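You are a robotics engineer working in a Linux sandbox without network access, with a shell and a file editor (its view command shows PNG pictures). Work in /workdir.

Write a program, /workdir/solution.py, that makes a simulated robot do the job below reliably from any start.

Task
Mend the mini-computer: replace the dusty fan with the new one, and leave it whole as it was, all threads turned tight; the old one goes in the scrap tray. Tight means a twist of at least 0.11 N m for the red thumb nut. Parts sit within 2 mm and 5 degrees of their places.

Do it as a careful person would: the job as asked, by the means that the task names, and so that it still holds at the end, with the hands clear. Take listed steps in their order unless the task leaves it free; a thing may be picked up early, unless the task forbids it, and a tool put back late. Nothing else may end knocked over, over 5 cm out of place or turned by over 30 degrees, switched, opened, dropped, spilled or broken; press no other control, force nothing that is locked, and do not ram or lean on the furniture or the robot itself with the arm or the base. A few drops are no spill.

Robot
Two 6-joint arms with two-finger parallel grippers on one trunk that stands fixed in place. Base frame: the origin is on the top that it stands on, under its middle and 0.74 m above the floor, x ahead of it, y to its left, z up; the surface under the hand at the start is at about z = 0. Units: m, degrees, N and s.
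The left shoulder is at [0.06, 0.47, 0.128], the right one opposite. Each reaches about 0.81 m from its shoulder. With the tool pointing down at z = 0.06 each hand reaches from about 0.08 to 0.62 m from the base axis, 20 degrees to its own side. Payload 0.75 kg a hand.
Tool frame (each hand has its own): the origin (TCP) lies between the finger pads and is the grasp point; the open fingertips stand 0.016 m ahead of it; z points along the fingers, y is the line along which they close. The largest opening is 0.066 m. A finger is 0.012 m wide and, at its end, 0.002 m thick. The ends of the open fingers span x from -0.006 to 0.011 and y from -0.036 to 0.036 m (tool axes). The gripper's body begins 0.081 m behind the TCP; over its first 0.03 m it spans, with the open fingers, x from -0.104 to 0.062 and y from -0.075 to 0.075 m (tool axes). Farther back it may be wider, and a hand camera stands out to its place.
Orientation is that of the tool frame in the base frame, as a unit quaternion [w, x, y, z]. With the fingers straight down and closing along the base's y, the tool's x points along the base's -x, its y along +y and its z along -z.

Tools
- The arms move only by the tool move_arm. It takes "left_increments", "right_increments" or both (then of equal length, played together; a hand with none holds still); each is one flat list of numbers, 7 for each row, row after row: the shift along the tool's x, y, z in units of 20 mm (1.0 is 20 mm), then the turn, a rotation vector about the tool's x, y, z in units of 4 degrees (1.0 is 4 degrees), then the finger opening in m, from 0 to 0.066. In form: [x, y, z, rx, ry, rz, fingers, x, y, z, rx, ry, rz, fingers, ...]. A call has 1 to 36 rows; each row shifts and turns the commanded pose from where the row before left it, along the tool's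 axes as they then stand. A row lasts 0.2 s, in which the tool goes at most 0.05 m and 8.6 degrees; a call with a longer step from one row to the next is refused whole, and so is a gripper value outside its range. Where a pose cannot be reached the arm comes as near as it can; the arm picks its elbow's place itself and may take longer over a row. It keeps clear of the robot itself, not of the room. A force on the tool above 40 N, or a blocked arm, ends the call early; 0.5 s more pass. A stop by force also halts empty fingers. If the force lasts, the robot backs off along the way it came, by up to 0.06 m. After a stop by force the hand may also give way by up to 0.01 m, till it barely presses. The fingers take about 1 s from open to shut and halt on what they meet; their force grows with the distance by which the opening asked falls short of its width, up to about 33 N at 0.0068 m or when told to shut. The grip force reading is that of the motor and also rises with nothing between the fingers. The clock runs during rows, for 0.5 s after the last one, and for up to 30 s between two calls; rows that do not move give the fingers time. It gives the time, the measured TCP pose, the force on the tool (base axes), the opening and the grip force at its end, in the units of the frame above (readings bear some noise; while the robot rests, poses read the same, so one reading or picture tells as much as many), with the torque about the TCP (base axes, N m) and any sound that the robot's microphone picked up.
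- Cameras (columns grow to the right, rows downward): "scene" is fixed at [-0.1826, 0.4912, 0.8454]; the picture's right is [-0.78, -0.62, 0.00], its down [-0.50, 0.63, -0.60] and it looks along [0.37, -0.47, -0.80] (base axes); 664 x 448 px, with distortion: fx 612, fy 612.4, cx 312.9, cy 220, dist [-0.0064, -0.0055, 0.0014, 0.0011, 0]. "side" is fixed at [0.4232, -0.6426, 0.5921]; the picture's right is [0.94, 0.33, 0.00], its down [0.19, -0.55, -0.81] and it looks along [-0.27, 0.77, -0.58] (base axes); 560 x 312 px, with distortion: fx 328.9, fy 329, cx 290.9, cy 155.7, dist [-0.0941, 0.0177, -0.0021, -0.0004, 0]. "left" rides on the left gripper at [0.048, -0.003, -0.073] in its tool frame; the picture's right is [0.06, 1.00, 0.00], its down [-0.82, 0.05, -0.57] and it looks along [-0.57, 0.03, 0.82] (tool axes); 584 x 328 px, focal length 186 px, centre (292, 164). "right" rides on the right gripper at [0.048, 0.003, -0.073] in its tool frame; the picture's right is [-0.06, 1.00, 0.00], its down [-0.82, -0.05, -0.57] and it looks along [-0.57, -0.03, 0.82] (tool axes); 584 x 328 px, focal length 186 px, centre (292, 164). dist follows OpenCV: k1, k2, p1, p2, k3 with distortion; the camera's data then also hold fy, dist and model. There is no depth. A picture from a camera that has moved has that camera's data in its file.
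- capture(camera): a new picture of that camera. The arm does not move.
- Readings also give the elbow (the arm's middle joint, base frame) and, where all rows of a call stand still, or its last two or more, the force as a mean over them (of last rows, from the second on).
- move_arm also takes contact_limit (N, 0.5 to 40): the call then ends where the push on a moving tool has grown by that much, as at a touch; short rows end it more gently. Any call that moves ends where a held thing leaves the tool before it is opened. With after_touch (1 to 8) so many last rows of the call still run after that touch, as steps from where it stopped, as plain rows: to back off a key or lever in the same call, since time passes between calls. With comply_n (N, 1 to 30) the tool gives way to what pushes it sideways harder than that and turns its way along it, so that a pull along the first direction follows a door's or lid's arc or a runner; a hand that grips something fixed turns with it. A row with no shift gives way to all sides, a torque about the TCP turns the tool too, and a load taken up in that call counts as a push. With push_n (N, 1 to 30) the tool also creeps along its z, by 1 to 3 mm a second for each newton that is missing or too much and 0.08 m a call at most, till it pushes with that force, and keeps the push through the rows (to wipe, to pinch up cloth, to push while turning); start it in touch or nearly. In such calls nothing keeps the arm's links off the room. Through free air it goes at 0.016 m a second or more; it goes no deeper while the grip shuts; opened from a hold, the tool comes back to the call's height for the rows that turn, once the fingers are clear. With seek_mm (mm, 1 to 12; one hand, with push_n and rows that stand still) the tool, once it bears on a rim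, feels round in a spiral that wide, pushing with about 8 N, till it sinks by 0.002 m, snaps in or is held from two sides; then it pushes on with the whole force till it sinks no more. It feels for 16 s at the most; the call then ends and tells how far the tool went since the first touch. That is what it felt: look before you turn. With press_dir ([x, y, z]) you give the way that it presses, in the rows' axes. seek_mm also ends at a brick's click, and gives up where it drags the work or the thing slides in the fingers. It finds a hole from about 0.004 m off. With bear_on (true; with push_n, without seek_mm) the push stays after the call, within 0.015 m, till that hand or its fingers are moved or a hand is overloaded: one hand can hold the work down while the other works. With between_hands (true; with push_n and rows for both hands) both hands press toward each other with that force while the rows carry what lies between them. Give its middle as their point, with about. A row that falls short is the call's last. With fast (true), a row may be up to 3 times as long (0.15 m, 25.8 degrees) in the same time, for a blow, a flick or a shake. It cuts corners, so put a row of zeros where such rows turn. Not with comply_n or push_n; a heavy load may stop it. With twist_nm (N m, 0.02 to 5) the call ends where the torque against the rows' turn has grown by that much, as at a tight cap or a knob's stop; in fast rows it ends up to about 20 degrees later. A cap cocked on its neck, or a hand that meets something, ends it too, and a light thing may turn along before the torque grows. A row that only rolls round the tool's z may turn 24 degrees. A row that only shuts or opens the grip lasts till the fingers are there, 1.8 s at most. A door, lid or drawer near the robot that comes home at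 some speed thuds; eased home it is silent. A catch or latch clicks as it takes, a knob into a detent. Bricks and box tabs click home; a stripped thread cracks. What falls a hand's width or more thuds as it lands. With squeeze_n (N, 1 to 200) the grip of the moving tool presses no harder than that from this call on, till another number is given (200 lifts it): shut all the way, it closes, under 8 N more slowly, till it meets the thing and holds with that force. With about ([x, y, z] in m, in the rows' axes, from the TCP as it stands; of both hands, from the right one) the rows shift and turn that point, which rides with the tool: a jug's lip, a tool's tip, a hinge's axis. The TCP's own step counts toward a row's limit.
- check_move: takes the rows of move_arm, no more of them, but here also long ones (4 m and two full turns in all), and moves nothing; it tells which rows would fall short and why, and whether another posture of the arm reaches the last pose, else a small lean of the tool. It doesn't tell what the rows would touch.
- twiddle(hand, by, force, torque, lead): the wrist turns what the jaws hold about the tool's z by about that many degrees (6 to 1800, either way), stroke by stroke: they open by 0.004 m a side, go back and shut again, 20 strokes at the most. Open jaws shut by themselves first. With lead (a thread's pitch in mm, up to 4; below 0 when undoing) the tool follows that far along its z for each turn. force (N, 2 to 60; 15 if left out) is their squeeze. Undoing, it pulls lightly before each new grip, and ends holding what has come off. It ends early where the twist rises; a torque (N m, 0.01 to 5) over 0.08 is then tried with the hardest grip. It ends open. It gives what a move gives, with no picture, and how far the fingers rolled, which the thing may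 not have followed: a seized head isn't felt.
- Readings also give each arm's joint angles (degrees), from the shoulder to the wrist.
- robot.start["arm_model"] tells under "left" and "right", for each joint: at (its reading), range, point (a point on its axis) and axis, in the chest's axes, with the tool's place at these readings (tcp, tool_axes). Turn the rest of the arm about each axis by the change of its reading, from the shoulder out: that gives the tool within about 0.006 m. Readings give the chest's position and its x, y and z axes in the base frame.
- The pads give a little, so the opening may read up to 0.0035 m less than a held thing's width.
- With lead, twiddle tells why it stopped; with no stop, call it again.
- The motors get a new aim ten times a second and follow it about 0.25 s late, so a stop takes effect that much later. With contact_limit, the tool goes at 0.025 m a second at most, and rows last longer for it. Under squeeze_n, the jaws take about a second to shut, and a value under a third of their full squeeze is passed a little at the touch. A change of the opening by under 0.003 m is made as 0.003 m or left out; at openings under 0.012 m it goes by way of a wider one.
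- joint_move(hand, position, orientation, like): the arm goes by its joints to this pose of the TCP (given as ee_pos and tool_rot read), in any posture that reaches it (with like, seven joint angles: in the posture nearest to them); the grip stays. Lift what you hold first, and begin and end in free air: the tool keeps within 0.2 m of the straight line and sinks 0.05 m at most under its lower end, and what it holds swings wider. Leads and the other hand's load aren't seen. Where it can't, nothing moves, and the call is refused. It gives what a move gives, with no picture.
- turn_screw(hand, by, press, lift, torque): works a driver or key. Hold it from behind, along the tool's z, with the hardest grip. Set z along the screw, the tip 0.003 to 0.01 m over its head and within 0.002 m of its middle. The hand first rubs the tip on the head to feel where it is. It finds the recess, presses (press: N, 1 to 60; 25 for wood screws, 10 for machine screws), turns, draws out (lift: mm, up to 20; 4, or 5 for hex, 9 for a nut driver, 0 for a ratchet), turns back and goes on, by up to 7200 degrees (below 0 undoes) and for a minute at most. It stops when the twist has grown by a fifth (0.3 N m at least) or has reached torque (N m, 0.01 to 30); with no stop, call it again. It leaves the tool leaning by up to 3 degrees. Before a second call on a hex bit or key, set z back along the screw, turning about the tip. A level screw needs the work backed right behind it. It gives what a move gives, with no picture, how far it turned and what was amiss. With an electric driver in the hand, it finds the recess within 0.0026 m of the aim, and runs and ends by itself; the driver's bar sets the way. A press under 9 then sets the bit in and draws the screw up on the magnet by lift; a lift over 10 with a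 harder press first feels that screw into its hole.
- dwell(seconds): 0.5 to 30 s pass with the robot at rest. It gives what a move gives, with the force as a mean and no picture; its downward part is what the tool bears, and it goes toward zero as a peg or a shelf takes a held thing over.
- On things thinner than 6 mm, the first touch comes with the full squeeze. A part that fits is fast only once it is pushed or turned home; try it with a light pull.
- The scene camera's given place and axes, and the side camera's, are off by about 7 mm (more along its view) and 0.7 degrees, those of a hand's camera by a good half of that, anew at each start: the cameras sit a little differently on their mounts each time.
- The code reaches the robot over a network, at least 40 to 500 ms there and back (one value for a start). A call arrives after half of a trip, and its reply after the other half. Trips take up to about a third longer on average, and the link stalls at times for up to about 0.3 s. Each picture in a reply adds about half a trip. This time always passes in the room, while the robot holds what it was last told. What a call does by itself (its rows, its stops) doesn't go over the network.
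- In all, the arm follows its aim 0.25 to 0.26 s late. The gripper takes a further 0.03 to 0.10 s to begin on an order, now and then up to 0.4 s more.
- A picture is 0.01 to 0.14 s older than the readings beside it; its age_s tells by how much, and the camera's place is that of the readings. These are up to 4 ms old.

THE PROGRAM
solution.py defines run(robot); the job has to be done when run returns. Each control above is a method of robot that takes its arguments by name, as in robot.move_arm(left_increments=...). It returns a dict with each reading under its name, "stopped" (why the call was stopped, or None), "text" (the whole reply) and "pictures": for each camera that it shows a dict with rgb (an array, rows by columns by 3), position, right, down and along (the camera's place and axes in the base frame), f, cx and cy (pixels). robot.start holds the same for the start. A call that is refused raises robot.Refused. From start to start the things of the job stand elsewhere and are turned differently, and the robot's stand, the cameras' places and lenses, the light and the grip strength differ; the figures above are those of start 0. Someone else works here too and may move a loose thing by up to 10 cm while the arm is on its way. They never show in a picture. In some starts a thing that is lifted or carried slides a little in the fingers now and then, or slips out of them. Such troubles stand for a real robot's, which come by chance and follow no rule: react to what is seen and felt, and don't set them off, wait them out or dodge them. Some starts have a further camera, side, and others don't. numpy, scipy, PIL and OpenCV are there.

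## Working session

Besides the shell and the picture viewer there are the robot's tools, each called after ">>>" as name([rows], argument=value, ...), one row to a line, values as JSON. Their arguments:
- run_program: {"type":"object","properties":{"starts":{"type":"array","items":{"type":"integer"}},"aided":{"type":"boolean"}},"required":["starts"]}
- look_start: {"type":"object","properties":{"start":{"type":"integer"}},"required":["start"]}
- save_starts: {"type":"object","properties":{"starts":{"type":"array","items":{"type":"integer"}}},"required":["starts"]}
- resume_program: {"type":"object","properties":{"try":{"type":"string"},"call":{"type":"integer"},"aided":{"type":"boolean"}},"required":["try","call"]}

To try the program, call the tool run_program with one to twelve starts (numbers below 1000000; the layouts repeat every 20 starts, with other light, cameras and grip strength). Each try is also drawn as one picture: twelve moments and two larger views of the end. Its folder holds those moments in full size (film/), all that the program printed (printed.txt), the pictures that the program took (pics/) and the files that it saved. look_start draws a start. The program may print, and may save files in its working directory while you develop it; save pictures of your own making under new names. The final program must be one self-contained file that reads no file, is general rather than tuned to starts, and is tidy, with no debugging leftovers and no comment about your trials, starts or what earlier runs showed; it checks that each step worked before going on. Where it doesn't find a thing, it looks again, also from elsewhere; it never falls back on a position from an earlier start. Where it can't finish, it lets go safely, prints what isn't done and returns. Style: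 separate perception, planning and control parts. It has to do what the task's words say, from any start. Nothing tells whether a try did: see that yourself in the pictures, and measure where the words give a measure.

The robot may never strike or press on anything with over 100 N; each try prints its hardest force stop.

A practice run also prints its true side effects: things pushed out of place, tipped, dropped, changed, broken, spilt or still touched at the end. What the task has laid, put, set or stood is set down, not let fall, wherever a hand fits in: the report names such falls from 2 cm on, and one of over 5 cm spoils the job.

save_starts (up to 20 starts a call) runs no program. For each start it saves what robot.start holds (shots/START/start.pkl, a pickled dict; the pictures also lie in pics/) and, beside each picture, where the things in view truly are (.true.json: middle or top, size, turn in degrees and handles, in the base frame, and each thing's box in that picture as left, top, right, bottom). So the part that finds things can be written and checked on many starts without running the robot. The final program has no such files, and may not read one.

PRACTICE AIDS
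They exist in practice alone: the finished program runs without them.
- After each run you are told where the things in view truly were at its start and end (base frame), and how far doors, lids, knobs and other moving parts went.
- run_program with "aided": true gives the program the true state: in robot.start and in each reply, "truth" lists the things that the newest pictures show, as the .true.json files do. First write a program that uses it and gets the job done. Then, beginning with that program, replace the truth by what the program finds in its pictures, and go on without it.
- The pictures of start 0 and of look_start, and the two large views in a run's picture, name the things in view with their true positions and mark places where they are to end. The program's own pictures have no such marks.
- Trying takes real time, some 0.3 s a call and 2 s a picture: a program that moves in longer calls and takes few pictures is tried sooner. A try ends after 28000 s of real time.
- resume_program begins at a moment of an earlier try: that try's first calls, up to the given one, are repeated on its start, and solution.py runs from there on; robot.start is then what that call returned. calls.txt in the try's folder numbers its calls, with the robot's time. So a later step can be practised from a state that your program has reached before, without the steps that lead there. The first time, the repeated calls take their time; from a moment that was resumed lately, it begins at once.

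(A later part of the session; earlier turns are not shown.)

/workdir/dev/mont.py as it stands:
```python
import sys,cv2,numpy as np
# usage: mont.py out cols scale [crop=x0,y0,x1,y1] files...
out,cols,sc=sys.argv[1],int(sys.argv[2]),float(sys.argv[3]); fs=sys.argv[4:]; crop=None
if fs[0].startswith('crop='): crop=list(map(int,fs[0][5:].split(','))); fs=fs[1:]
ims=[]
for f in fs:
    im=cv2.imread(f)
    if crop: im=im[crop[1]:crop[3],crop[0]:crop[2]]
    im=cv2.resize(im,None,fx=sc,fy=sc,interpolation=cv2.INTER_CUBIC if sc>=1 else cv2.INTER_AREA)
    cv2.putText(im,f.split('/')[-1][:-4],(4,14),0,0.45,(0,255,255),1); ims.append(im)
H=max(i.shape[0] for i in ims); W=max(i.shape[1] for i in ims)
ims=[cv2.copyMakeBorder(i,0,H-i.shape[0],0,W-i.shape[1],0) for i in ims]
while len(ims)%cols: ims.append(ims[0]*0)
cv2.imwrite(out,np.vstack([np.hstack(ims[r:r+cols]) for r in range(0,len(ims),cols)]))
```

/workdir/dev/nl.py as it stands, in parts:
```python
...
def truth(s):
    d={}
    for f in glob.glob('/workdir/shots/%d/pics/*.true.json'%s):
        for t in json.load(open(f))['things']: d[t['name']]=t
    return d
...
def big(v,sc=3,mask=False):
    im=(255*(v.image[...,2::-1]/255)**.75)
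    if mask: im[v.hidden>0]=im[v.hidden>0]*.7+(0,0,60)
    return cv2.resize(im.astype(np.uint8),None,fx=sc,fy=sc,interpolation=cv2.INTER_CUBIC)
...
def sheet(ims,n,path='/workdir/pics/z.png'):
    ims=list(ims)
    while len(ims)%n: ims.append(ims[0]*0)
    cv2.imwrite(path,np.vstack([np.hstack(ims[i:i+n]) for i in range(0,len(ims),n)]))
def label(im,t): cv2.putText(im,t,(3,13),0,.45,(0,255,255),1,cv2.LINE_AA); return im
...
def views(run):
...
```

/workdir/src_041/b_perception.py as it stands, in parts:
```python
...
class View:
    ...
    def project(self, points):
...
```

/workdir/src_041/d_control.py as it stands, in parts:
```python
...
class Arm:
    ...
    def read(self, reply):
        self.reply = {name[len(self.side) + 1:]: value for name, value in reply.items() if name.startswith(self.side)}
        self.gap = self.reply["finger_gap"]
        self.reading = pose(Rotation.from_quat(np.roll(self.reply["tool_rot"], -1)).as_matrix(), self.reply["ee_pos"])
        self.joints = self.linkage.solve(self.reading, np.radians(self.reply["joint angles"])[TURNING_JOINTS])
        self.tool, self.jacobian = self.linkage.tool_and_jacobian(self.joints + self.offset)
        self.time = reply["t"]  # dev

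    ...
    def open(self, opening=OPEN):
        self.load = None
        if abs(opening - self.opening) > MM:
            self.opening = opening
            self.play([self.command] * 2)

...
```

View /workdir/pics/z.png

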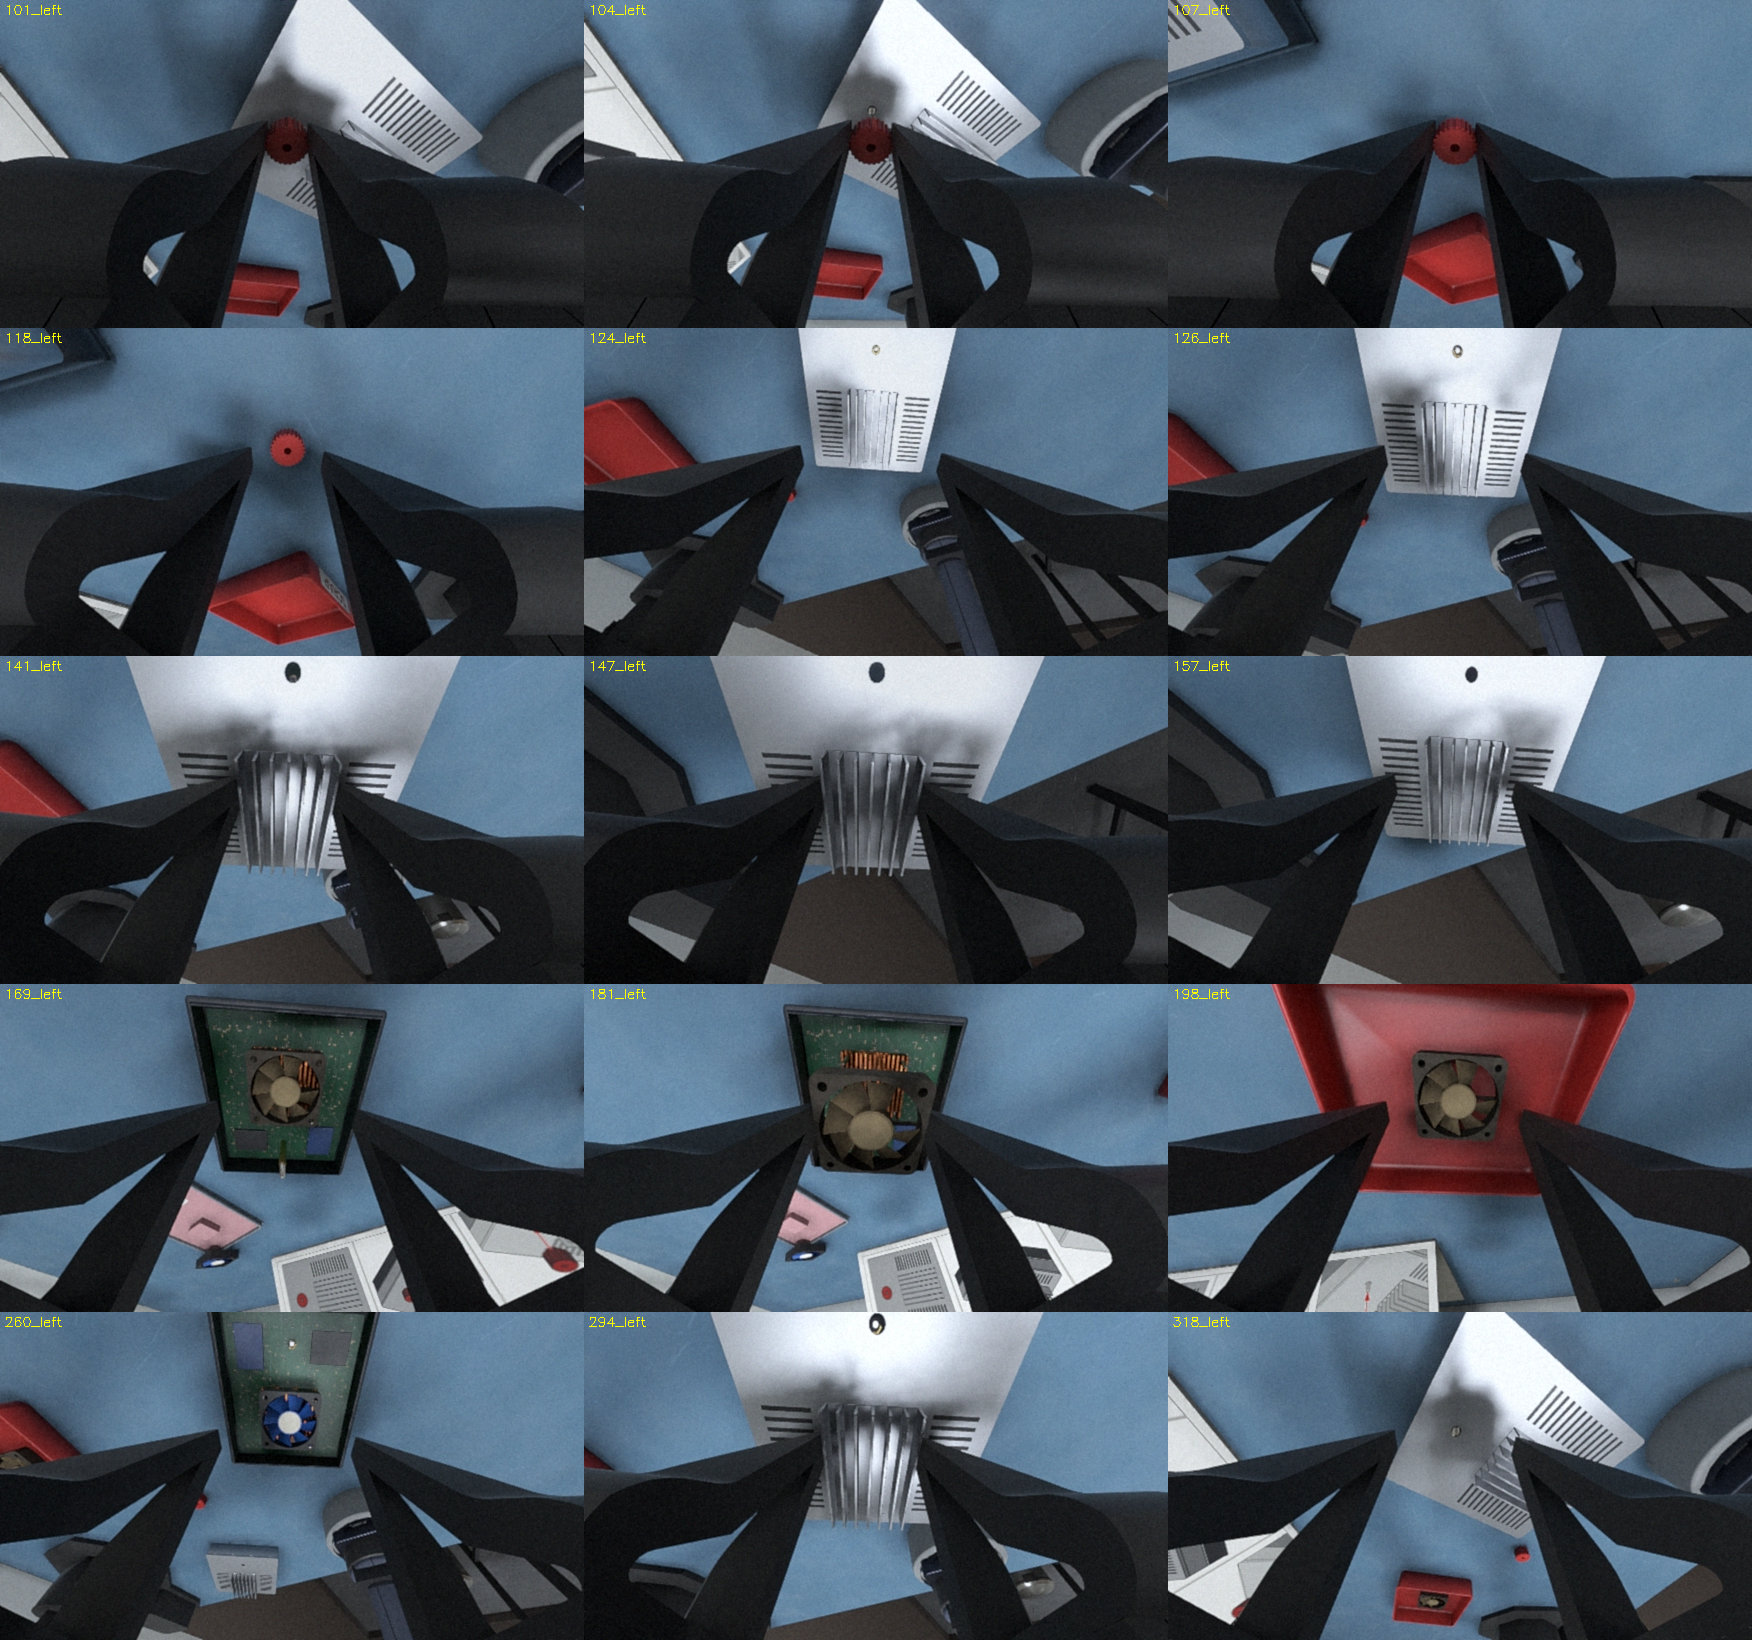

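```bash
cd /workdir && P=runs/041_start100/pics; python3 dev/mont.py pics/z.png 2 1.6 $P/318_left.png $P/322_left.png $P/324_left.png $P/329_left.png $P/338_left.png $P/368_left.png; sed -n 262,292p runs/041_start100/calls.txt | cut -c1-200; head -5 runs/041_start100/calls.txt
```

```text
262 501.3 s move_arm
263 503.6 s move_arm
264 506.8 s move_arm
265 509.2 s move_arm
266 509.4 s capture
267 518.0 s move_arm
268 520.6 s move_arm
269 520.9 s capture
270 523.5 s move_arm
271 525.1 s move_arm
272 526.7 s move_arm
273 527.0 s capture
274 528.8 s move_arm
275 529.0 s capture
276 531.1 s move_arm
277 532.8 s move_arm
278 539.0 s move_arm
279 539.2 s capture
280 542.3 s move_arm
281 542.6 s capture
282 543.9 s move_arm
283 546.7 s move_arm
284 553.2 s move_arm
285 553.5 s capture
286 556.1 s move_arm
287 557.7 s move_arm
288 558.0 s capture
289 559.8 s move_arm
290 561.4 s move_arm
291 561.7 s capture
292 563.5 s move_arm
1 0.9 s joint_move
2 1.9 s joint_move
3 5.0 s move_arm
4 8.9 s move_arm
5 9.2 s capture
```

View /workdir/pics/z.png

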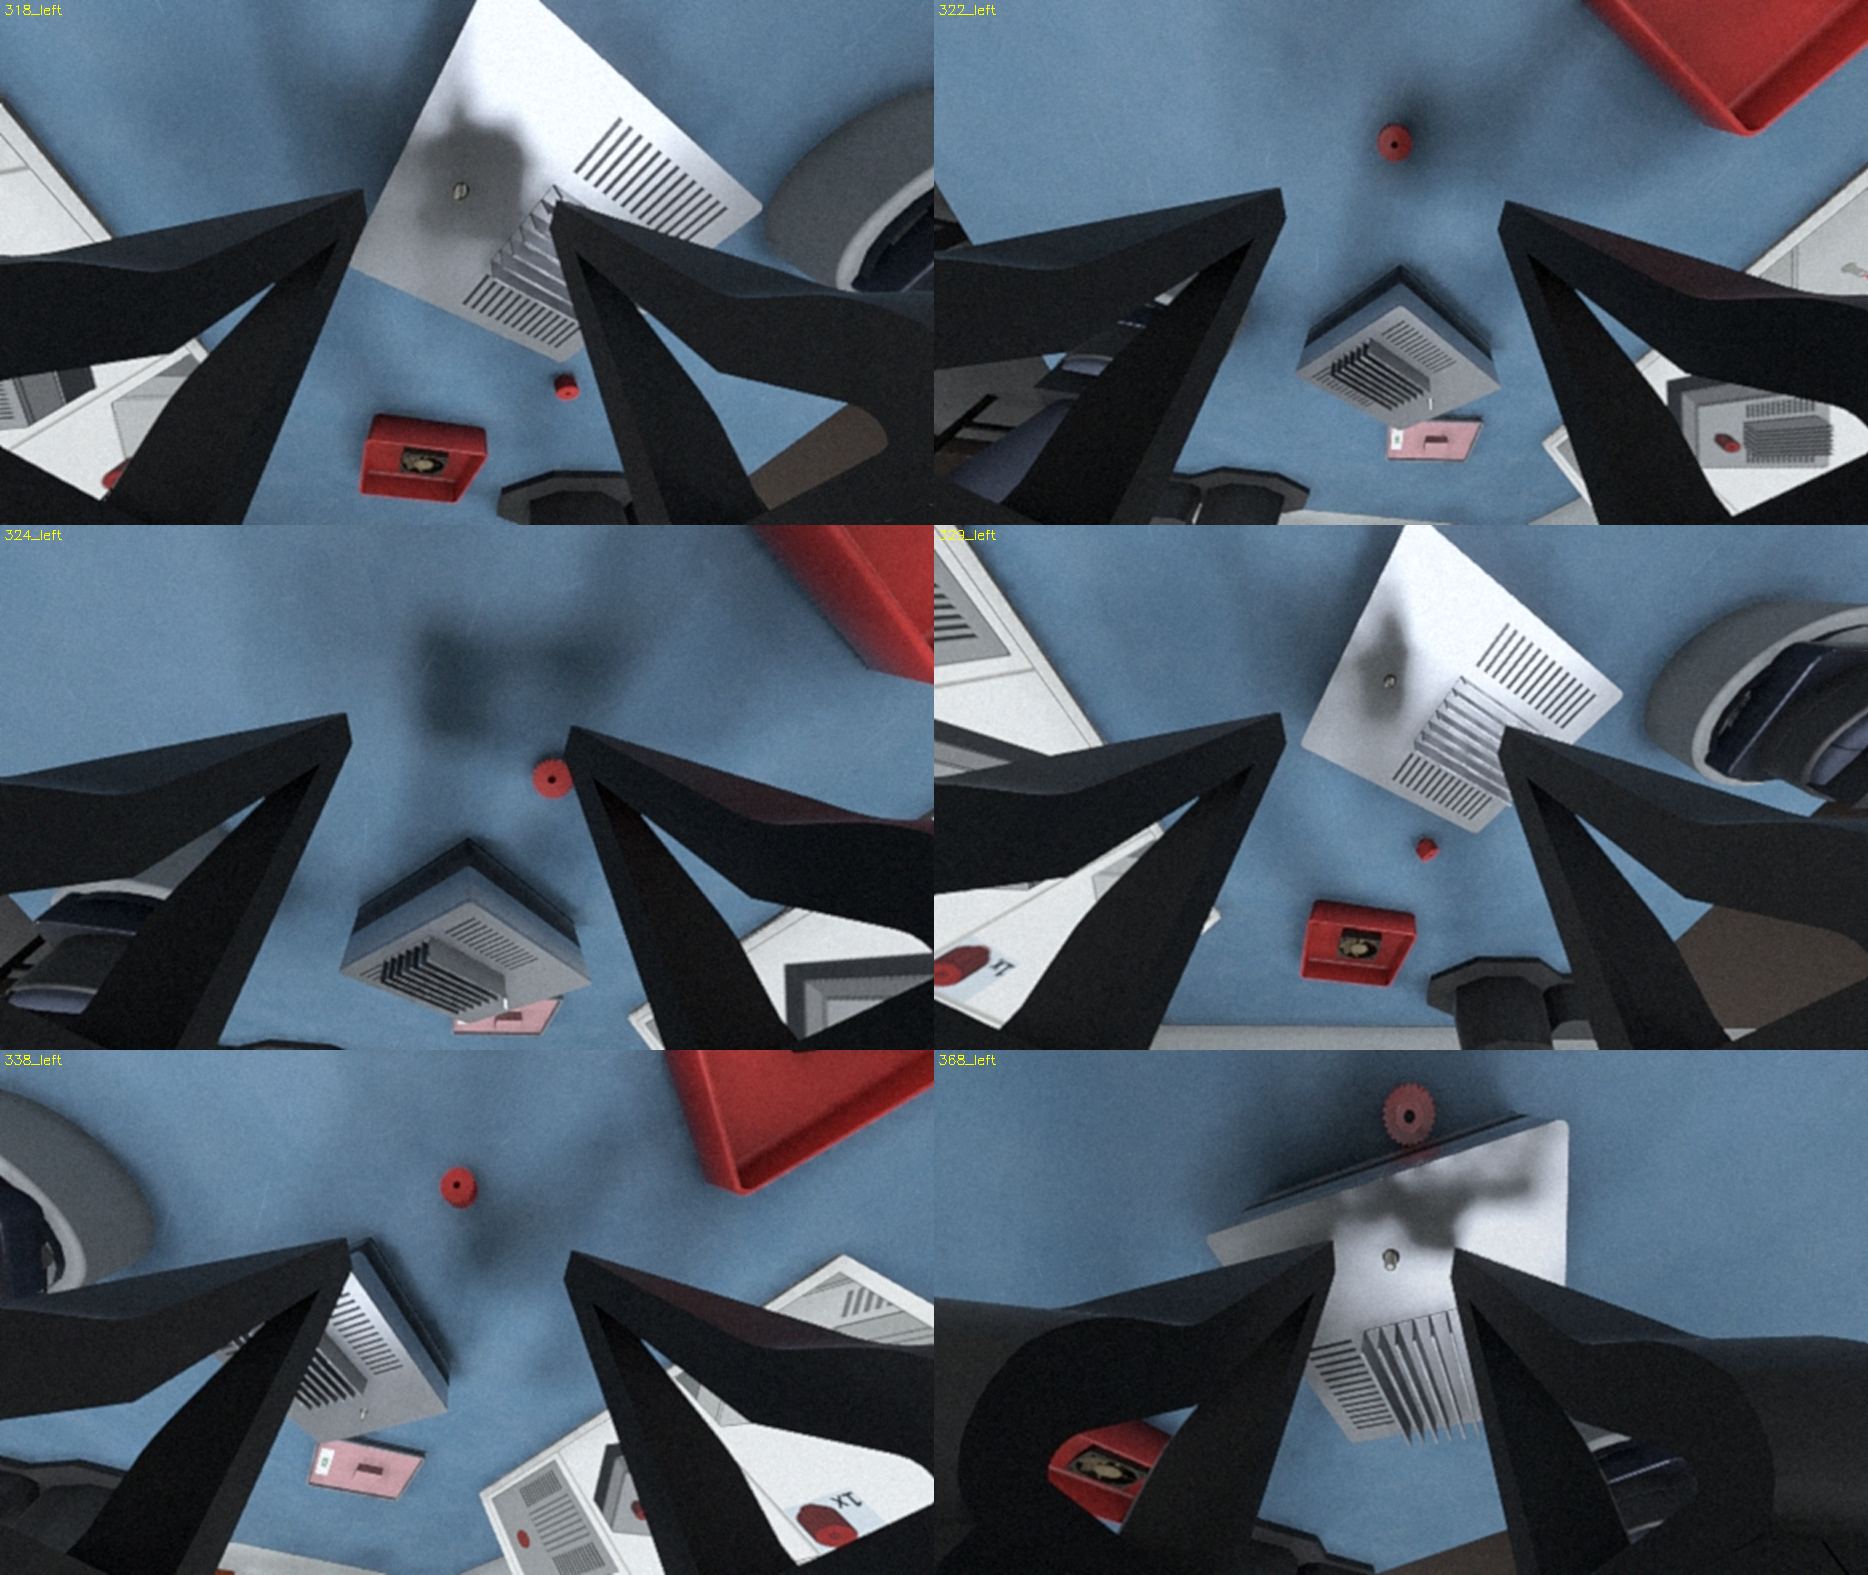

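```bash
cd /workdir && for d in runs/0[2-4]*; do s=$(grep -h ":" $d/printed.txt 2>/dev/null | grep -v "^Done" | cut -c1-70 | sort | uniq -c | tr '\n' ';' | tr -s ' '); [ -n "$s" ] && echo "$(basename $d) $s"; done | cut -c1-260; ls -d runs/0[2-4]* | wc -l
```

```text
023_start10  4 take_lid_off: the left arm stopped short: stopped in row 4 (left hand); 1 take_lid_off: the left arm stopped short: stopped in row 5 (left hand);
023_start11  1 tighten_nut: the left arm stopped short: stopped in row 1 (left hand):;
023_start5  1 put_nut_on: the thumb nut is not on its stud; 4 put_nut_on: the thumb nut is not where it was;
023_start7  1 scrap_old_fan: the right arm stopped short: stopped in row 10 (right h; 1 scrap_old_fan: the right arm stopped short: stopped in row 13 (right h; 1 scrap_old_fan: the right arm stopped short: stopped in row 6 (right ha; 2 scrap_old_fan: the right
023_start8  1 put_nut_on: the thumb nut is not on its stud; 4 put_nut_on: the thumb nut is not where it was; 1 scrap_old_fan: the left arm stopped short: stopped in row 8 (left hand;
023_start9  1 put_lid_on: the lid does not sit properly;
024_start13  1 fit_new_fan: the new fan does not sit properly; 1 put_lid_on: the left arm stopped short: stopped in row 8 (left hand): ;
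024_start15  1 fit_new_fan: the right arm stopped short: stopped in row 3 (right hand; 4 fit_new_fan: the right arm stopped short: stopped in row 4 (right hand;
024_start17  2 fit_new_fan: the new fan does not sit properly;
024_start5  1 put_lid_on: the right arm stopped short: stopped in row 5 (right hand); 2 tighten_nut: the computer has moved; 1 tighten_nut: the right arm stopped short: stopped in row 6 (right hand; 1 tighten_nut: the right arm stopped short: stopped in row 7 
024_start7  3 fit_new_fan: the right arm stopped short: stopped in row 4 (right hand; 2 fit_new_fan: the right arm stopped short: stopped in row 6 (right hand;
024_start8  1 put_lid_on: the right arm cannot reach there;
025_start22  1 Not done: take nut off, take lid off, scrap old fan, fit new fan, put ; 1 take_nut_off: the left arm stopped short: stopped in row 4 (left hand); 4 take_nut_off: the thumb nut is not where it was;
025_start23  1 put_lid_on: the lid does not sit properly;
025_start24  1 Not done: fit new fan, put lid on, put nut on, tighten nut, withdraw; 5 fit_new_fan: the new fan is not where it was;
025_start33  1 Not done: put nut on, tighten nut, withdraw; 4 put_nut_on: the left arm stopped short: out of reach; 1 put_nut_on: the thumb nut has moved;
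025_start35  1 put_lid_on: the right arm stopped short: stopped in row 6 (right hand);
025_start37  1 put_lid_on: the lid has moved;
027_start24  1 put_lid_on: the right arm stopped short: stopped in row 10 (right hand;
027_start33  1 put_lid_on: the left arm stopped short: stopped in row 9 (left hand): ; 1 put_lid_on: the lid does not sit properly;
027_start34  1 fit_new_fan: the new fan has moved; 1 take_lid_off: the left arm stopped short: stopped in row 7 (left hand);
027_start38  1 put_nut_on: the thumb nut does not sit properly; 1 take_lid_off: the right arm stopped short: stopped in row 8 (right han;
028_start41  2 {'name': 'red thumb nut', 'centre': [0.196, -0.084, 0.058], 'size': [0;
028_start42  2 {'name': 'red thumb nut', 'centre': [0.204, -0.006, 0.008], 'size': [0;
028_start45  2 {'name': 'red thumb nut', 'centre': [0.269, -0.113, 0.008], 'size': [0;
028_start46  2 {'name': 'red thumb nut', 'centre': [0.189, -0.088, 0.058], 'size': [0;
028_start47  2 {'name': 'red thumb nut', 'centre': [0.23, 0.133, 0.008], 'size': [0.0;
028_start48  2 {'name': 'red thumb nut', 'centre': [0.117, 0.028, 0.008], 'size': [0.;
028_start49  2 {'name': 'red thumb nut', 'centre': [0.259, -0.158, 0.01], 'size': [0.;
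028_start51  2 {'name': 'red thumb nut', 'centre': [0.334, 0.042, 0.06], 'size': [0.0;
028_start53  2 {'name': 'red thumb nut', 'centre': [0.2, -0.002, 0.058], 'size': [0.0;
028_start56  2 {'name': 'red thumb nut', 'centre': [0.138, 0.024, 0.062], 'size': [0.;
029_start41  1 fit_new_fan: injected drop; 1 fit_new_fan: the new fan is not where it was; 1 put_lid_on: injected drop; 1 put_lid_on: the right arm stopped short: stopped in row 7 (right hand); 1 scrap_old_fan: injected drop; 1 take_lid_off: the right arm stop
029_start42  1 fit_new_fan: injected drop; 1 put_lid_on: injected drop; 1 scrap_old_fan: injected drop;
029_start43  1 Not done: fit new fan, put lid on; 1 fit_new_fan: injected drop; 1 fit_new_fan: something is in the way of the left arm; 3 fit_new_fan: the left arm cannot reach there; 1 scrap_old_fan: injected drop;
029_start45  1 Not done: put lid on; 1 fit_new_fan: injected drop; 1 put_lid_on: injected drop; 2 put_lid_on: something lies where the lid was to go; 2 put_lid_on: there is no room to put the lid down; 1 scrap_old_fan: injected drop;
029_start46  1 fit_new_fan: injected drop; 1 put_lid_on: injected drop; 1 scrap_old_fan: injected drop; 1 scrap_old_fan: the left arm stopped short: stopped in row 9 (left hand;
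029_start47  1 fit_new_fan: injected drop; 1 put_lid_on: injected drop; 1 scrap_old_fan: injected drop;
029_start48  1 fit_new_fan: injected drop; 1 put_lid_on: injected drop; 1 scrap_old_fan: injected drop;
029_start49  1 fit_new_fan: injected drop; 1 put_lid_on: injected drop; 1 put_lid_on: the left arm stopped short: stopped in row 9 (left hand): ; 1 scrap_old_fan: injected drop; 1 scrap_old_fan: the dusty fan is not where it was; 1 scrap_old_fan: the left arm 
029_start51  1 fit_new_fan: injected drop; 1 fit_new_fan: the new fan has moved; 1 put_lid_on: injected drop; 1 scrap_old_fan: injected drop;
029_start53  1 Not done: scrap old fan, fit new fan, put lid on; 1 scrap_old_fan: injected drop; 4 scrap_old_fan: the dusty fan is not where it was;
029_start56  1 fit_new_fan: injected drop; 1 put_lid_on: injected drop; 1 scrap_old_fan: injected drop;
029_start57  1 fit_new_fan: injected drop; 2 fit_new_fan: the new fan is not where it was; 1 put_lid_on: injected drop; 1 put_lid_on: the lid has moved; 1 scrap_old_fan: injected drop;
030_start62  1 put_lid_on: the lid does not go down to its seat; 1 put_lid_on: the lid has moved;
030_start64  1 Not done: fit new fan, put lid on, put nut on, tighten nut, withdraw; 1 fit_new_fan: the new fan lies out of the right arm's reach; 7 fit_new_fan: the right arm stopped short: out of reach;
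030_start66  1 take_lid_off: the right arm stopped short: stopped in row 9 (right han;
030_start67  3 scrap_old_fan: the scrap tray is not where it was;
030_start70  1 take_nut_off: the thumb nut is still on its thread;
030_start71  1 fit_new_fan: the computer has moved; 1 fit_new_fan: the new fan has moved;
031_start67  1 scrap_old_fan: the scrap tray is not where it was;
031_start70  1 lay_new_fan_ready: the new fan has moved; 1 take_nut_off: the thumb nut is still on its thread;
032_start64  1 None ['t: 353.4', 'right_ee_pos: [-0.1238, -0.0272, 0.1021]', 'right_t; 1 None ['t: 354.2', 'right_ee_pos: [-0.1238, -0.0273, 0.1022]', 'right_t; 1 None ['t: 355.0', 'right_ee_pos: [-0.1237, -0.0273, 0.1023]', 'right_t; 1 chest axes: [[1.0, 0.0,
033_start64  1 right hand would fall short: row 18, 19, 20, 21, 22 (row 18: the arm w;
034_start64  1 raise Setback(f"the {self.side} arm stopped short: {reply['stopped; 1 self.play(commands + commands[-1:] * 2); 1 <run_path>.Setback: the right arm stopped short: out of reach;
035_start64  1 raise Setback(f"the {self.side} arm stopped short: {reply['stopped; 1 self.play(commands + commands[-1:] * 2); 1 <run_path>.Setback: the right arm stopped short: out of reach;
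036_start64  1 -0.3 ['0:123456 ', '45:123456 ', '90:23456 ', '135:ok', '180:ok', '225; 1 0 ['0:123456 ', '45:123456 ', '90:23456 ', '135:ok', '180:ok', '225:ok; 1 0.3 ['0:123456 ', '45:123456 ', '90:23456 ', '135:ok', '180:ok', '225:; 1 right hand would fall s
037_start72  1 put_lid_on: the lid has moved;
037_start74  1 put_nut_on: the thumb nut has moved;
037_start75  1 scrap_old_fan: the left arm stopped short: stopped in row 3 (left hand;
037_start82  1 put_nut_on: the thumb nut has moved;
037_start87  1 put_nut_on: the thumb nut has moved;
037_start91  1 put_lid_on: the lid has moved;
038_start79  1 0.11 nut 60.0 -> 59.0 wrist 1.2 stopped in row 3 (right hand): the tor; 1 0.11 nut 61.0 -> 60.0 wrist 0.9 stopped in row 4 (right hand): the tor; 1 0.14 nut 59.0 -> 58.0 wrist 1.3 stopped in row 4 (right hand): the tor; 1 0.18 nut 58.0 -> 54.0 w
039_start87  1 0.08 nut -187.0 -> -187.0 wrist -0.3 stopped in row 4 (left hand): the; 1 0.11 nut -187.0 -> -187.0 wrist -0.4 stopped in row 4 (left hand): the; 1 0.13 nut -188.0 -> -188.0 wrist -0.8 stopped in row 5 (left hand): the; 1 0.15 nut -188.0 -> -190
041_start100  1 Not done: put nut on, tighten nut, withdraw; 1 put_nut_on: the thumb nut has moved; 1 put_nut_on: the thumb nut is not on its stud; 6 put_nut_on: the thumb nut is not where it was;
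041_start103  1 put_nut_on: the thumb nut did not go on; 1 take_lid_off: the left arm stopped short: stopped in row 13 (left hand;
041_start109  1 fit_new_fan: the new fan did not go on; 1 put_lid_on: the lid has moved;
042_start100  1 KeyError: 'left_ee_pos'; 1 Traceback (most recent call last):;
043_start100  1 KeyError: 'left_ee_pos'; 1 Traceback (most recent call last):;
044_start100  1 KeyError: 'left_ee_pos'; 1 Traceback (most recent call last):;
122
```

```bash
cd /workdir && cat dev/inject.py; cat dev/x43.py; cat dev/mock.py | head -80; nproc; free -g | head -2
```

```text
import random, os
_RNG = random.Random(os.getcwd())
_INJ = dict(no_side=True, plan=[])
_init = Counting.__init__
def _init2(s, robot):
    _init(s, robot)
    if _INJ['no_side']:
        s.start = dict(robot.start); s.start['pictures'] = {k: v for k, v in robot.start.get('pictures', {}).items() if k != 'side'}
Counting.__init__ = _init2
_play = Arm.play
def _play2(self, commands, **options):
    """plan: [shape name, metres of carrying till the drop]"""
    plan = _INJ['plan']
    if plan and self.load and self.load.part.shape.name == plan[0][0] and self.opening == 0:
        P = [self.linkage.tool(j)[:3, 3] for j in [self.command, *commands]]
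        for k in range(len(commands)):
            plan[0][1] -= np.linalg.norm(P[k + 1] - P[k])
            if plan[0][1] < 0:
                plan.pop(0)
                poses = [self.linkage.tool(j) for j in [self.command, *commands[:k + 2]]]
                rows = [row + [0.0] for pair in zip(poses, poses[1:]) for row in rows_between(*pair)][:30]
                w = self.load.part.width + 0.004
                for row in rows[-2:]: row[6] = w
                rows += [[0] * 6 + [w]] * 2 + [[0] * 6 + [0.0]] * 3
                self.read(self.robot.move_arm(**{self.side + "_increments": [float(n) for row in rows for n in row]}))
                note('INJECTED DROP', self.load.part.shape.name, self.tool); print('injected drop', self.load.part.shape.name, (self.tool[:3, 3] * 1000).round())
                self.resync()
                raise Setback('injected drop')
    return _play(self, commands, **options)
Arm.play = _play2

def experiment(robot):
    job = restore(robot, '031_start64', 'fit_new_fan')
    for arm in job.arms:
        arm.read(robot.start); arm.opening = .066; arm.resync()
    job.out = list(job.arms[1:]); job.where[NEW_FAN] = level(-.14, -.05, 0, 99); job.where[LID] = level(.028, -.217, 0, -78); job.where[NUT] = level(.211, -.08)
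    job.bench.find_tall_things(job.footprints())
    job.recover()
    print(job.attempt(job.fit_new_fan)); print(job.attempt(job.withdraw))
"""Kinematic mock: the real planning and job code on random layouts, with perfect joints and perception."""
import os; os.environ['OMP_NUM_THREADS']=os.environ['OPENBLAS_NUM_THREADS']='1'
import sys,glob,pickle,io,time,traceback
exec(''.join(open(f).read() for f in sorted(glob.glob('/workdir/src/*.py'))))
cv2.setNumThreads(1); np.set_printoptions(precision=3,suppress=True,linewidth=200)
STARTS=[pickle.load(open('/workdir/shots/%d/start.pkl'%s,'rb')) for s in range(20)]
LOG=[]; _STATE={'calls':0}; W=None
def note(*a,**k): LOG.append(' '.join('<%.0f %.0f %.0f y%.0f t%.0f>'%(*x[:3,3]*1000,yaw_of(x),tilt_of(x)) if isinstance(x,np.ndarray) and x.shape==(4,4) else str(x) for x in a)[:150])
def checkpoint(job,name): W.step=name if 'setback' not in name else W.step; note('===',name)
def box(f,sx,sy,sz): return carry(f,grid((-sx/2,sx/2),(-sy/2,sy/2),(0,sz)))
def poly(f,sx,sy): return np.float32(carry(f,np.array([[-1,-1,0],[-1,1,0],[1,1,0],[1,-1,0]])*(sx/2,sy/2,0))[:,:2])
def overlap(a,b): return cv2.intersectConvexConvex(a,b)[0]>0
class World:
    def __init__(s,seed):
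        r=s.r=np.random.default_rng(seed); U=r.uniform; s.round=r.random()<0.15
        while True:
            T=level(U(.3,.4),U(-.04,.04),0,180) if s.round else np.eye(4)
            s.leaf=T@level(U(.42,.58),U(-.09,.13),0,U(-4,4))
            case=T@level(U(.125,.38),U(-.09,.13),0,U(-180,180)); scrap=T@level(U(.15,.39),U(.2,.36),0,U(-125,-55)); s.tray=T@level(U(.19,.41),U(-.32,-.17),0,U(-30,30))
            a,d=U(0,360),U(.03,.095); tilt=U(0,19) if d<.06 else U(10,19)
            fan=s.tray@level(yaw=a)@pose(rotation_by(Y*math.radians(tilt)),(d,0,.008))@level(yaw=U(0,90))
            P=[poly(s.leaf,.193+.02,.44),poly(case,.15,.136),poly(scrap,.16,.14),poly(s.tray,.14,.14),poly(np.eye(4),.11,.11),poly(level(.06,.47),.22,.22),poly(level(.06,-.47),.22,.22)]
            far=lambda f:min(np.hypot(f[0,3]-.06,f[1,3]-y) for y in (.47,-.47))
            if any(overlap(p,q) for p,q in itertools.combinations(P,2)) or overlap(poly(fan,.06,.06),P[0]) or overlap(poly(fan,.06,.06),P[1]): continue
            if far(case)>.56 or far(scrap)<.2 or far(fan)<.18: continue
            break
        s.at={CASE:case,SCRAP_TRAY:scrap,NEW_FAN:fan,OLD_FAN:case@THE_OLD_FAN.seat,LID:case@THE_LID.seat,NUT:case@level(x=.04,z=.0502)}
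        s.st=STARTS[7 if s.round else r.choice([i for i in range(20) if i!=7])]; s.side=r.random()<.5
        s.held=None; s.hits={}; s.step=''; s.mover=r.choice([NEW_FAN,LID,NUT,SCRAP_TRAY,None]); s.moved=''; s.nut=.0502
        s.text='%scase %s leaf %s scrap %s fan %s'%('ROUND '*s.round,*['(%.0f %.0f %.0f)'%(f[0,3]*1e3,f[1,3]*1e3,yaw_of(f)) for f in (case,s.leaf,scrap,fan)])
    def hulls(s,arms):
        H=[carry(s.leaf,[(x,y,z) for y in (-.21,.21) for x,z in ((-.0965,0),(.0965,0),(.055,.265))]),box(s.tray,.12,.12,.008),np.vstack([ring(.05,12),ring(.05,12)+.04*Z]),np.vstack([ring(.02,8),ring(.02,8)+.45*Z-.11*X])]
        H+=[k.corners(f) for k,f in s.at.items()]
        for a in arms:
            b=a.linkage.pivots[0]*(1,1,0); H+=[np.vstack([ring(.1,8)+b,ring(.06,8)+b+.12*Z]),carry(a.tool,grid((-.06,.06),(-.06,.06),(-.08,-.22)))]
            e=b+.42*Z
            for p,q in ((b,e),(e,a.tool[:3,3]+.2*Z)): H.append(np.vstack([p+grid((-.03,.03),(-.03,.03),(-.03,.03)),q+grid((-.03,.03),(-.03,.03),(-.03,.03))]))
        return H
    def render(s,pic,arms,error):
        v=View(pic); im=np.full(pic['rgb'].shape,150,np.uint8)
        ray=carry(pose(v.camera[:3,:3]),np.dstack([(np.dstack(np.meshgrid(np.arange(im.shape[1]),np.arange(im.shape[0])))-v.centre)/v.focal,np.ones(im.shape[:2])]))
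        P=v.camera[:3,3]+ray*(v.camera[2,3]/np.maximum(-ray[...,2:],1e-3)); x0,x1=(-.3,.45) if s.round else (-.15,s.leaf[0,3]+.13)
        im[(P[...,0]>x0)&(P[...,0]<x1)&(abs(P[...,1])<.6)]=(80,110,135); v.distortion=v.distortion*0
        for h in s.hulls(arms):
            if carry(inverse(v.camera),h)[:,2].min()>.01: cv2.fillConvexPoly(im,cv2.convexHull(v.project(h).clip(-5000,5000).astype(np.int32)),(150,150,150))
        return dict(pic,rgb=im,dist=np.zeros(5),position=np.array(pic['position'])+s.r.normal(0,error,3))
    def support(s,shape,f):
        c=inverse(s.at[CASE])@f; part={p.shape:p for p in (THE_NUT,THE_LID,THE_OLD_FAN,THE_NEW_FAN)}[shape]
        if apart(c,part.seat)<.01: return part.seat[2,3]
        return .003 if apart(f,s.at[SCRAP_TRAY])<.04 else 0.
    def check(s,arm):
        P=carry(arm.tool,BODY)
        if s.held and s.held[0] is arm: P=np.vstack([P,s.held[1].corners(arm.tool@s.held[2])])
        L=carry(inverse(s.leaf),P); depth=np.min([L[:,0]+.0965-L[:,2]*.57,.0965-L[:,0],.21-abs(L[:,1]),.265-L[:,2]],0).max()
        mast=(np.where(P[:,2]<.04,.05,.022)-np.hypot(P[:,0]+.25*(P[:,2]-.04).clip(0),P[:,1])).max()
        for n,d in (('leaflet',depth),('mast',mast)):
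            if d>s.hits.get(n,(0.002,))[0]: s.hits[n]=(round(d,3),s.step,tuple((arm.tool[:3,3]*1000).round()),len(LOG))
    def disturb(s,shape):
        if shape is not s.mover or s.at[shape][2,3]>.02 or (s.held and s.held[1] is shape) or (shape in (LID,NUT) and 'put' not in s.step): return
        s.mover=None
        for _ in range(50):
            a=s.r.uniform(0,6.3); f=levelled(level(*s.r.uniform(.04,.1)*np.array([np.cos(a),np.sin(a)]))@s.at[shape],0)
            P=[poly(s.leaf,.213,.44),poly(s.tray,.13,.13),poly(np.eye(4),.11,.11),poly(level(.06,.47),.22,.22),poly(level(.06,-.47),.22,.22)]+[poly(g,*k.size[:2]+.03) for k,g in s.at.items() if k is not shape]
            if not any(overlap(poly(f,*shape.size[:2]),p) for p in P) and .18<min(np.hypot(f[0,3]-.06,f[1,3]-y) for y in (.47,-.47))<.57 and f[0,3]>-.1:
                s.at[shape]=f; s.moved='moved %s to (%.0f %.0f)'%(shape.name,*f[:2,3]*1000); note(s.moved); return
BODY=np.vstack([grid((-104,62),(-50,-25,0,25,50),(-81,-111)),grid((-60,-20,20),(-72,72),(-81,-111)),grid([0],(-36,36),[16]),ring(35,8)-(0,0,190)])*MM
class Robot:
    class Refused(Exception): pass
    def __init__(s): s.start=dict(W.st); s.arms=[]; s.start['pictures']={k:W.render(v,[],.008) for k,v in W.st['pictures'].items() if k=='scene' or (k=='side' and W.side)}
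    def capture(s,camera): return dict(pictures={camera:W.render(W.st['pictures'][camera],s.arms,.008)})
Arm.LEAD=Arm.LEAD*0; Arm.LEAD_RANGE=Arm.LEAD_RANGE*0
def resync(s): s.command=s.joints; s.robot.arms.append(s) if s not in s.robot.arms else 0
def play(s,commands,**o):
    _STATE['calls']+=1
    for a,c in zip([s.command]+commands,commands):
        if (c<s.linkage.limits[:,0]).any() or (c>s.linkage.limits[:,1]).any() or abs(c-a)[:5].max()>.5: note('LIMIT',np.degrees(a),np.degrees(c)); s.command=s.joints; raise Setback('joint limit')
        t=s.linkage.tool(c)
        if W.held and W.held[0] is s:
            f=t@W.held[2]
            if f[2,3]<min(W.support(W.held[1],f)-.0008,W.at[W.held[1]][2,3]-1e-4): continue
2
               total        used        free      shared  buff/cache   available
Mem:               3           0           3           0           0           3
```

```bash
cd /workdir && grep -h "red thumb nut" runs/028_start*/printed.txt | cut -c1-330; ls runs/028_start49; cat dev/x40.py | head -60; grep -h "red thumb" runs/04[234]_start100/printed.txt | cut -c1-400
```

```text
{'name': 'red thumb nut', 'centre': [0.196, -0.084, 0.058], 'size': [0.02, 0.02, 0.016], 'yaw': -25.0, 'tilt': 0, 'foot_top_z': [0.05, 0.066]}
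{'name': 'red thumb nut', 'centre': [0.196, -0.084, 0.058], 'size': [0.02, 0.02, 0.016], 'yaw': -25.0, 'tilt': 0, 'foot_top_z': [0.05, 0.066]}
{'name': 'red thumb nut', 'centre': [0.204, -0.006, 0.008], 'size': [0.02, 0.02, 0.016], 'yaw': -13.0, 'tilt': 0, 'foot_top_z': [0.0, 0.016]}
{'name': 'red thumb nut', 'centre': [0.204, -0.006, 0.008], 'size': [0.02, 0.02, 0.016], 'yaw': -13.0, 'tilt': 0, 'foot_top_z': [0.0, 0.016]}
{'name': 'red thumb nut', 'centre': [0.269, -0.113, 0.008], 'size': [0.02, 0.02, 0.016], 'yaw': -34.0, 'tilt': 0, 'foot_top_z': [0.0, 0.016]}
{'name': 'red thumb nut', 'centre': [0.269, -0.113, 0.008], 'size': [0.02, 0.02, 0.016], 'yaw': -34.0, 'tilt': 0, 'foot_top_z': [0.0, 0.016]}
{'name': 'red thumb nut', 'centre': [0.189, -0.088, 0.058], 'size': [0.02, 0.02, 0.016], 'yaw': -33.0, 'tilt': 0, 'foot_top_z': [0.05, 0.066]}
{'name': 'red thumb nut', 'centre': [0.189, -0.088, 0.058], 'size': [0.02, 0.02, 0.016], 'yaw': -33.0, 'tilt': 0, 'foot_top_z': [0.05, 0.066]}
{'name': 'red thumb nut', 'centre': [0.23, 0.133, 0.008], 'size': [0.02, 0.02, 0.016], 'yaw': -91.0, 'tilt': 180, 'foot_top_z': [0.0, 0.016]}
{'name': 'red thumb nut', 'centre': [0.23, 0.133, 0.008], 'size': [0.02, 0.02, 0.016], 'yaw': -91.0, 'tilt': 180, 'foot_top_z': [0.0, 0.016]}
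{'name': 'red thumb nut', 'centre': [0.117, 0.028, 0.008], 'size': [0.02, 0.02, 0.016], 'yaw': 118.0, 'tilt': 180, 'foot_top_z': [0.0, 0.016]}
{'name': 'red thumb nut', 'centre': [0.117, 0.028, 0.008], 'size': [0.02, 0.02, 0.016], 'yaw': 118.0, 'tilt': 180, 'foot_top_z': [0.0, 0.016]}
{'name': 'red thumb nut', 'centre': [0.259, -0.158, 0.01], 'size': [0.02, 0.02, 0.016], 'yaw': 177.0, 'tilt': 90, 'foot_top_z': [-0.001, 0.021]}
{'name': 'red thumb nut', 'centre': [0.259, -0.158, 0.01], 'size': [0.02, 0.02, 0.016], 'yaw': 177.0, 'tilt': 90, 'foot_top_z': [-0.001, 0.021]}
{'name': 'red thumb nut', 'centre': [0.334, 0.042, 0.06], 'size': [0.02, 0.02, 0.016], 'yaw': 54.0, 'tilt': 90, 'foot_top_z': [0.046, 0.074]}
{'name': 'red thumb nut', 'centre': [0.334, 0.042, 0.06], 'size': [0.02, 0.02, 0.016], 'yaw': 54.0, 'tilt': 90, 'foot_top_z': [0.046, 0.074]}
{'name': 'red thumb nut', 'centre': [0.2, -0.002, 0.058], 'size': [0.02, 0.02, 0.016], 'yaw': 143.0, 'tilt': 180, 'foot_top_z': [0.05, 0.066]}
{'name': 'red thumb nut', 'centre': [0.2, -0.002, 0.058], 'size': [0.02, 0.02, 0.016], 'yaw': 143.0, 'tilt': 180, 'foot_top_z': [0.05, 0.066]}
{'name': 'red thumb nut', 'centre': [0.138, 0.024, 0.062], 'size': [0.02, 0.02, 0.016], 'yaw': -91.0, 'tilt': 0, 'foot_top_z': [0.054, 0.07]}
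{'name': 'red thumb nut', 'centre': [0.138, 0.024, 0.062], 'size': [0.02, 0.02, 0.016], 'yaw': -91.0, 'tilt': 0, 'foot_top_z': [0.054, 0.07]}
calls.txt
film
film.png
out.txt
pics
printed.txt
solution.py
views.pkl


def experiment(robot):
    job = Job(robot)
    if not job.attempt(job.survey): return
    arm = job.unscrew()
    _INJ['plan'] = [['thumb nut', _RNG.choice([0.002, 0.02, 0.04, 0.08, 0.12, 0.16])]]
    try: job.set_aside(arm)
    except Setback as e: print(e)
    arm.relax(); arm.open(); arm.rise_to(0.14)
    arm.look()
    def nut():
        return next((t for t in _STATE['truth'] if 'nut' in t['name']), None)
    t = nut()
    if t is None:
        robot.capture(camera='scene'); t = nut()
    print(t)
    if t is None: return
    for h in (0.12, 0.075, 0.05):
        f = level(*t['centre'])
        arm.fly(arm.linkage.vantage(arm.linkage.upright(f, h), f, 0), NEAR); arm.look()
    job.use(None); robot.capture(camera='scene'); print(nut())
    print(tag, r['left_ee_pos'], r['left_finger_gap'], r['left_contact_force'], [(x['name'], x['centre'], x['tilt'], x['yaw']) for x in r['truth'] if x['name'] in ('red thumb nut', 'finned lid')])
    print(tag, r['left_ee_pos'], r['left_finger_gap'], r['left_contact_force'], [(x['name'], x['centre'], x['tilt'], x['yaw']) for x in r['truth'] if x['name'] in ('red thumb nut', 'finned lid')])
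    print(tag, r['left_ee_pos'], r['left_finger_gap'], r['left_contact_force'], [(x['name'], x['centre'], x['tilt'], x['yaw']) for x in r['truth'] if x['name'] in ('red thumb nut', 'finned lid')])
```

```bash
cd /workdir && cat > dev/t60.py <<'EOF'
exec(open('/workdir/dev/nl.py').read())
ims=[]
for s in (42,47,48,49,51,53):
    vs=views('028_start%d'%s)[-4:]
    for v in vs:
        t=v.truth.get('red thumb nut')
        if t is None: ims.append(np.zeros((300,300,3),np.uint8)); continue
        red=(v.image[...,0]>1.5*v.image[...,1]+8).astype(np.uint8)
        n,lab,st,cen=cv2.connectedComponentsWithStats(red)
        p=v.project(np.array(t['centre']))
        k=1+np.argmin(np.linalg.norm(cen[1:]-p,axis=1)+1000*(st[1:,4]<60))
        c=cen[k].round().astype(int)
        im=cv2.copyMakeBorder(big(v,1),40,40,40,40,0)[c[1]+10:c[1]+70,c[0]+10:c[0]+70]
        ims.append(label(cv2.resize(im,(300,300),interpolation=cv2.INTER_CUBIC),'%d tilt %s'%(s,t['tilt'])))
sheet(ims,6)
EOF
python3 dev/t60.py
```

```text
(no output)
```

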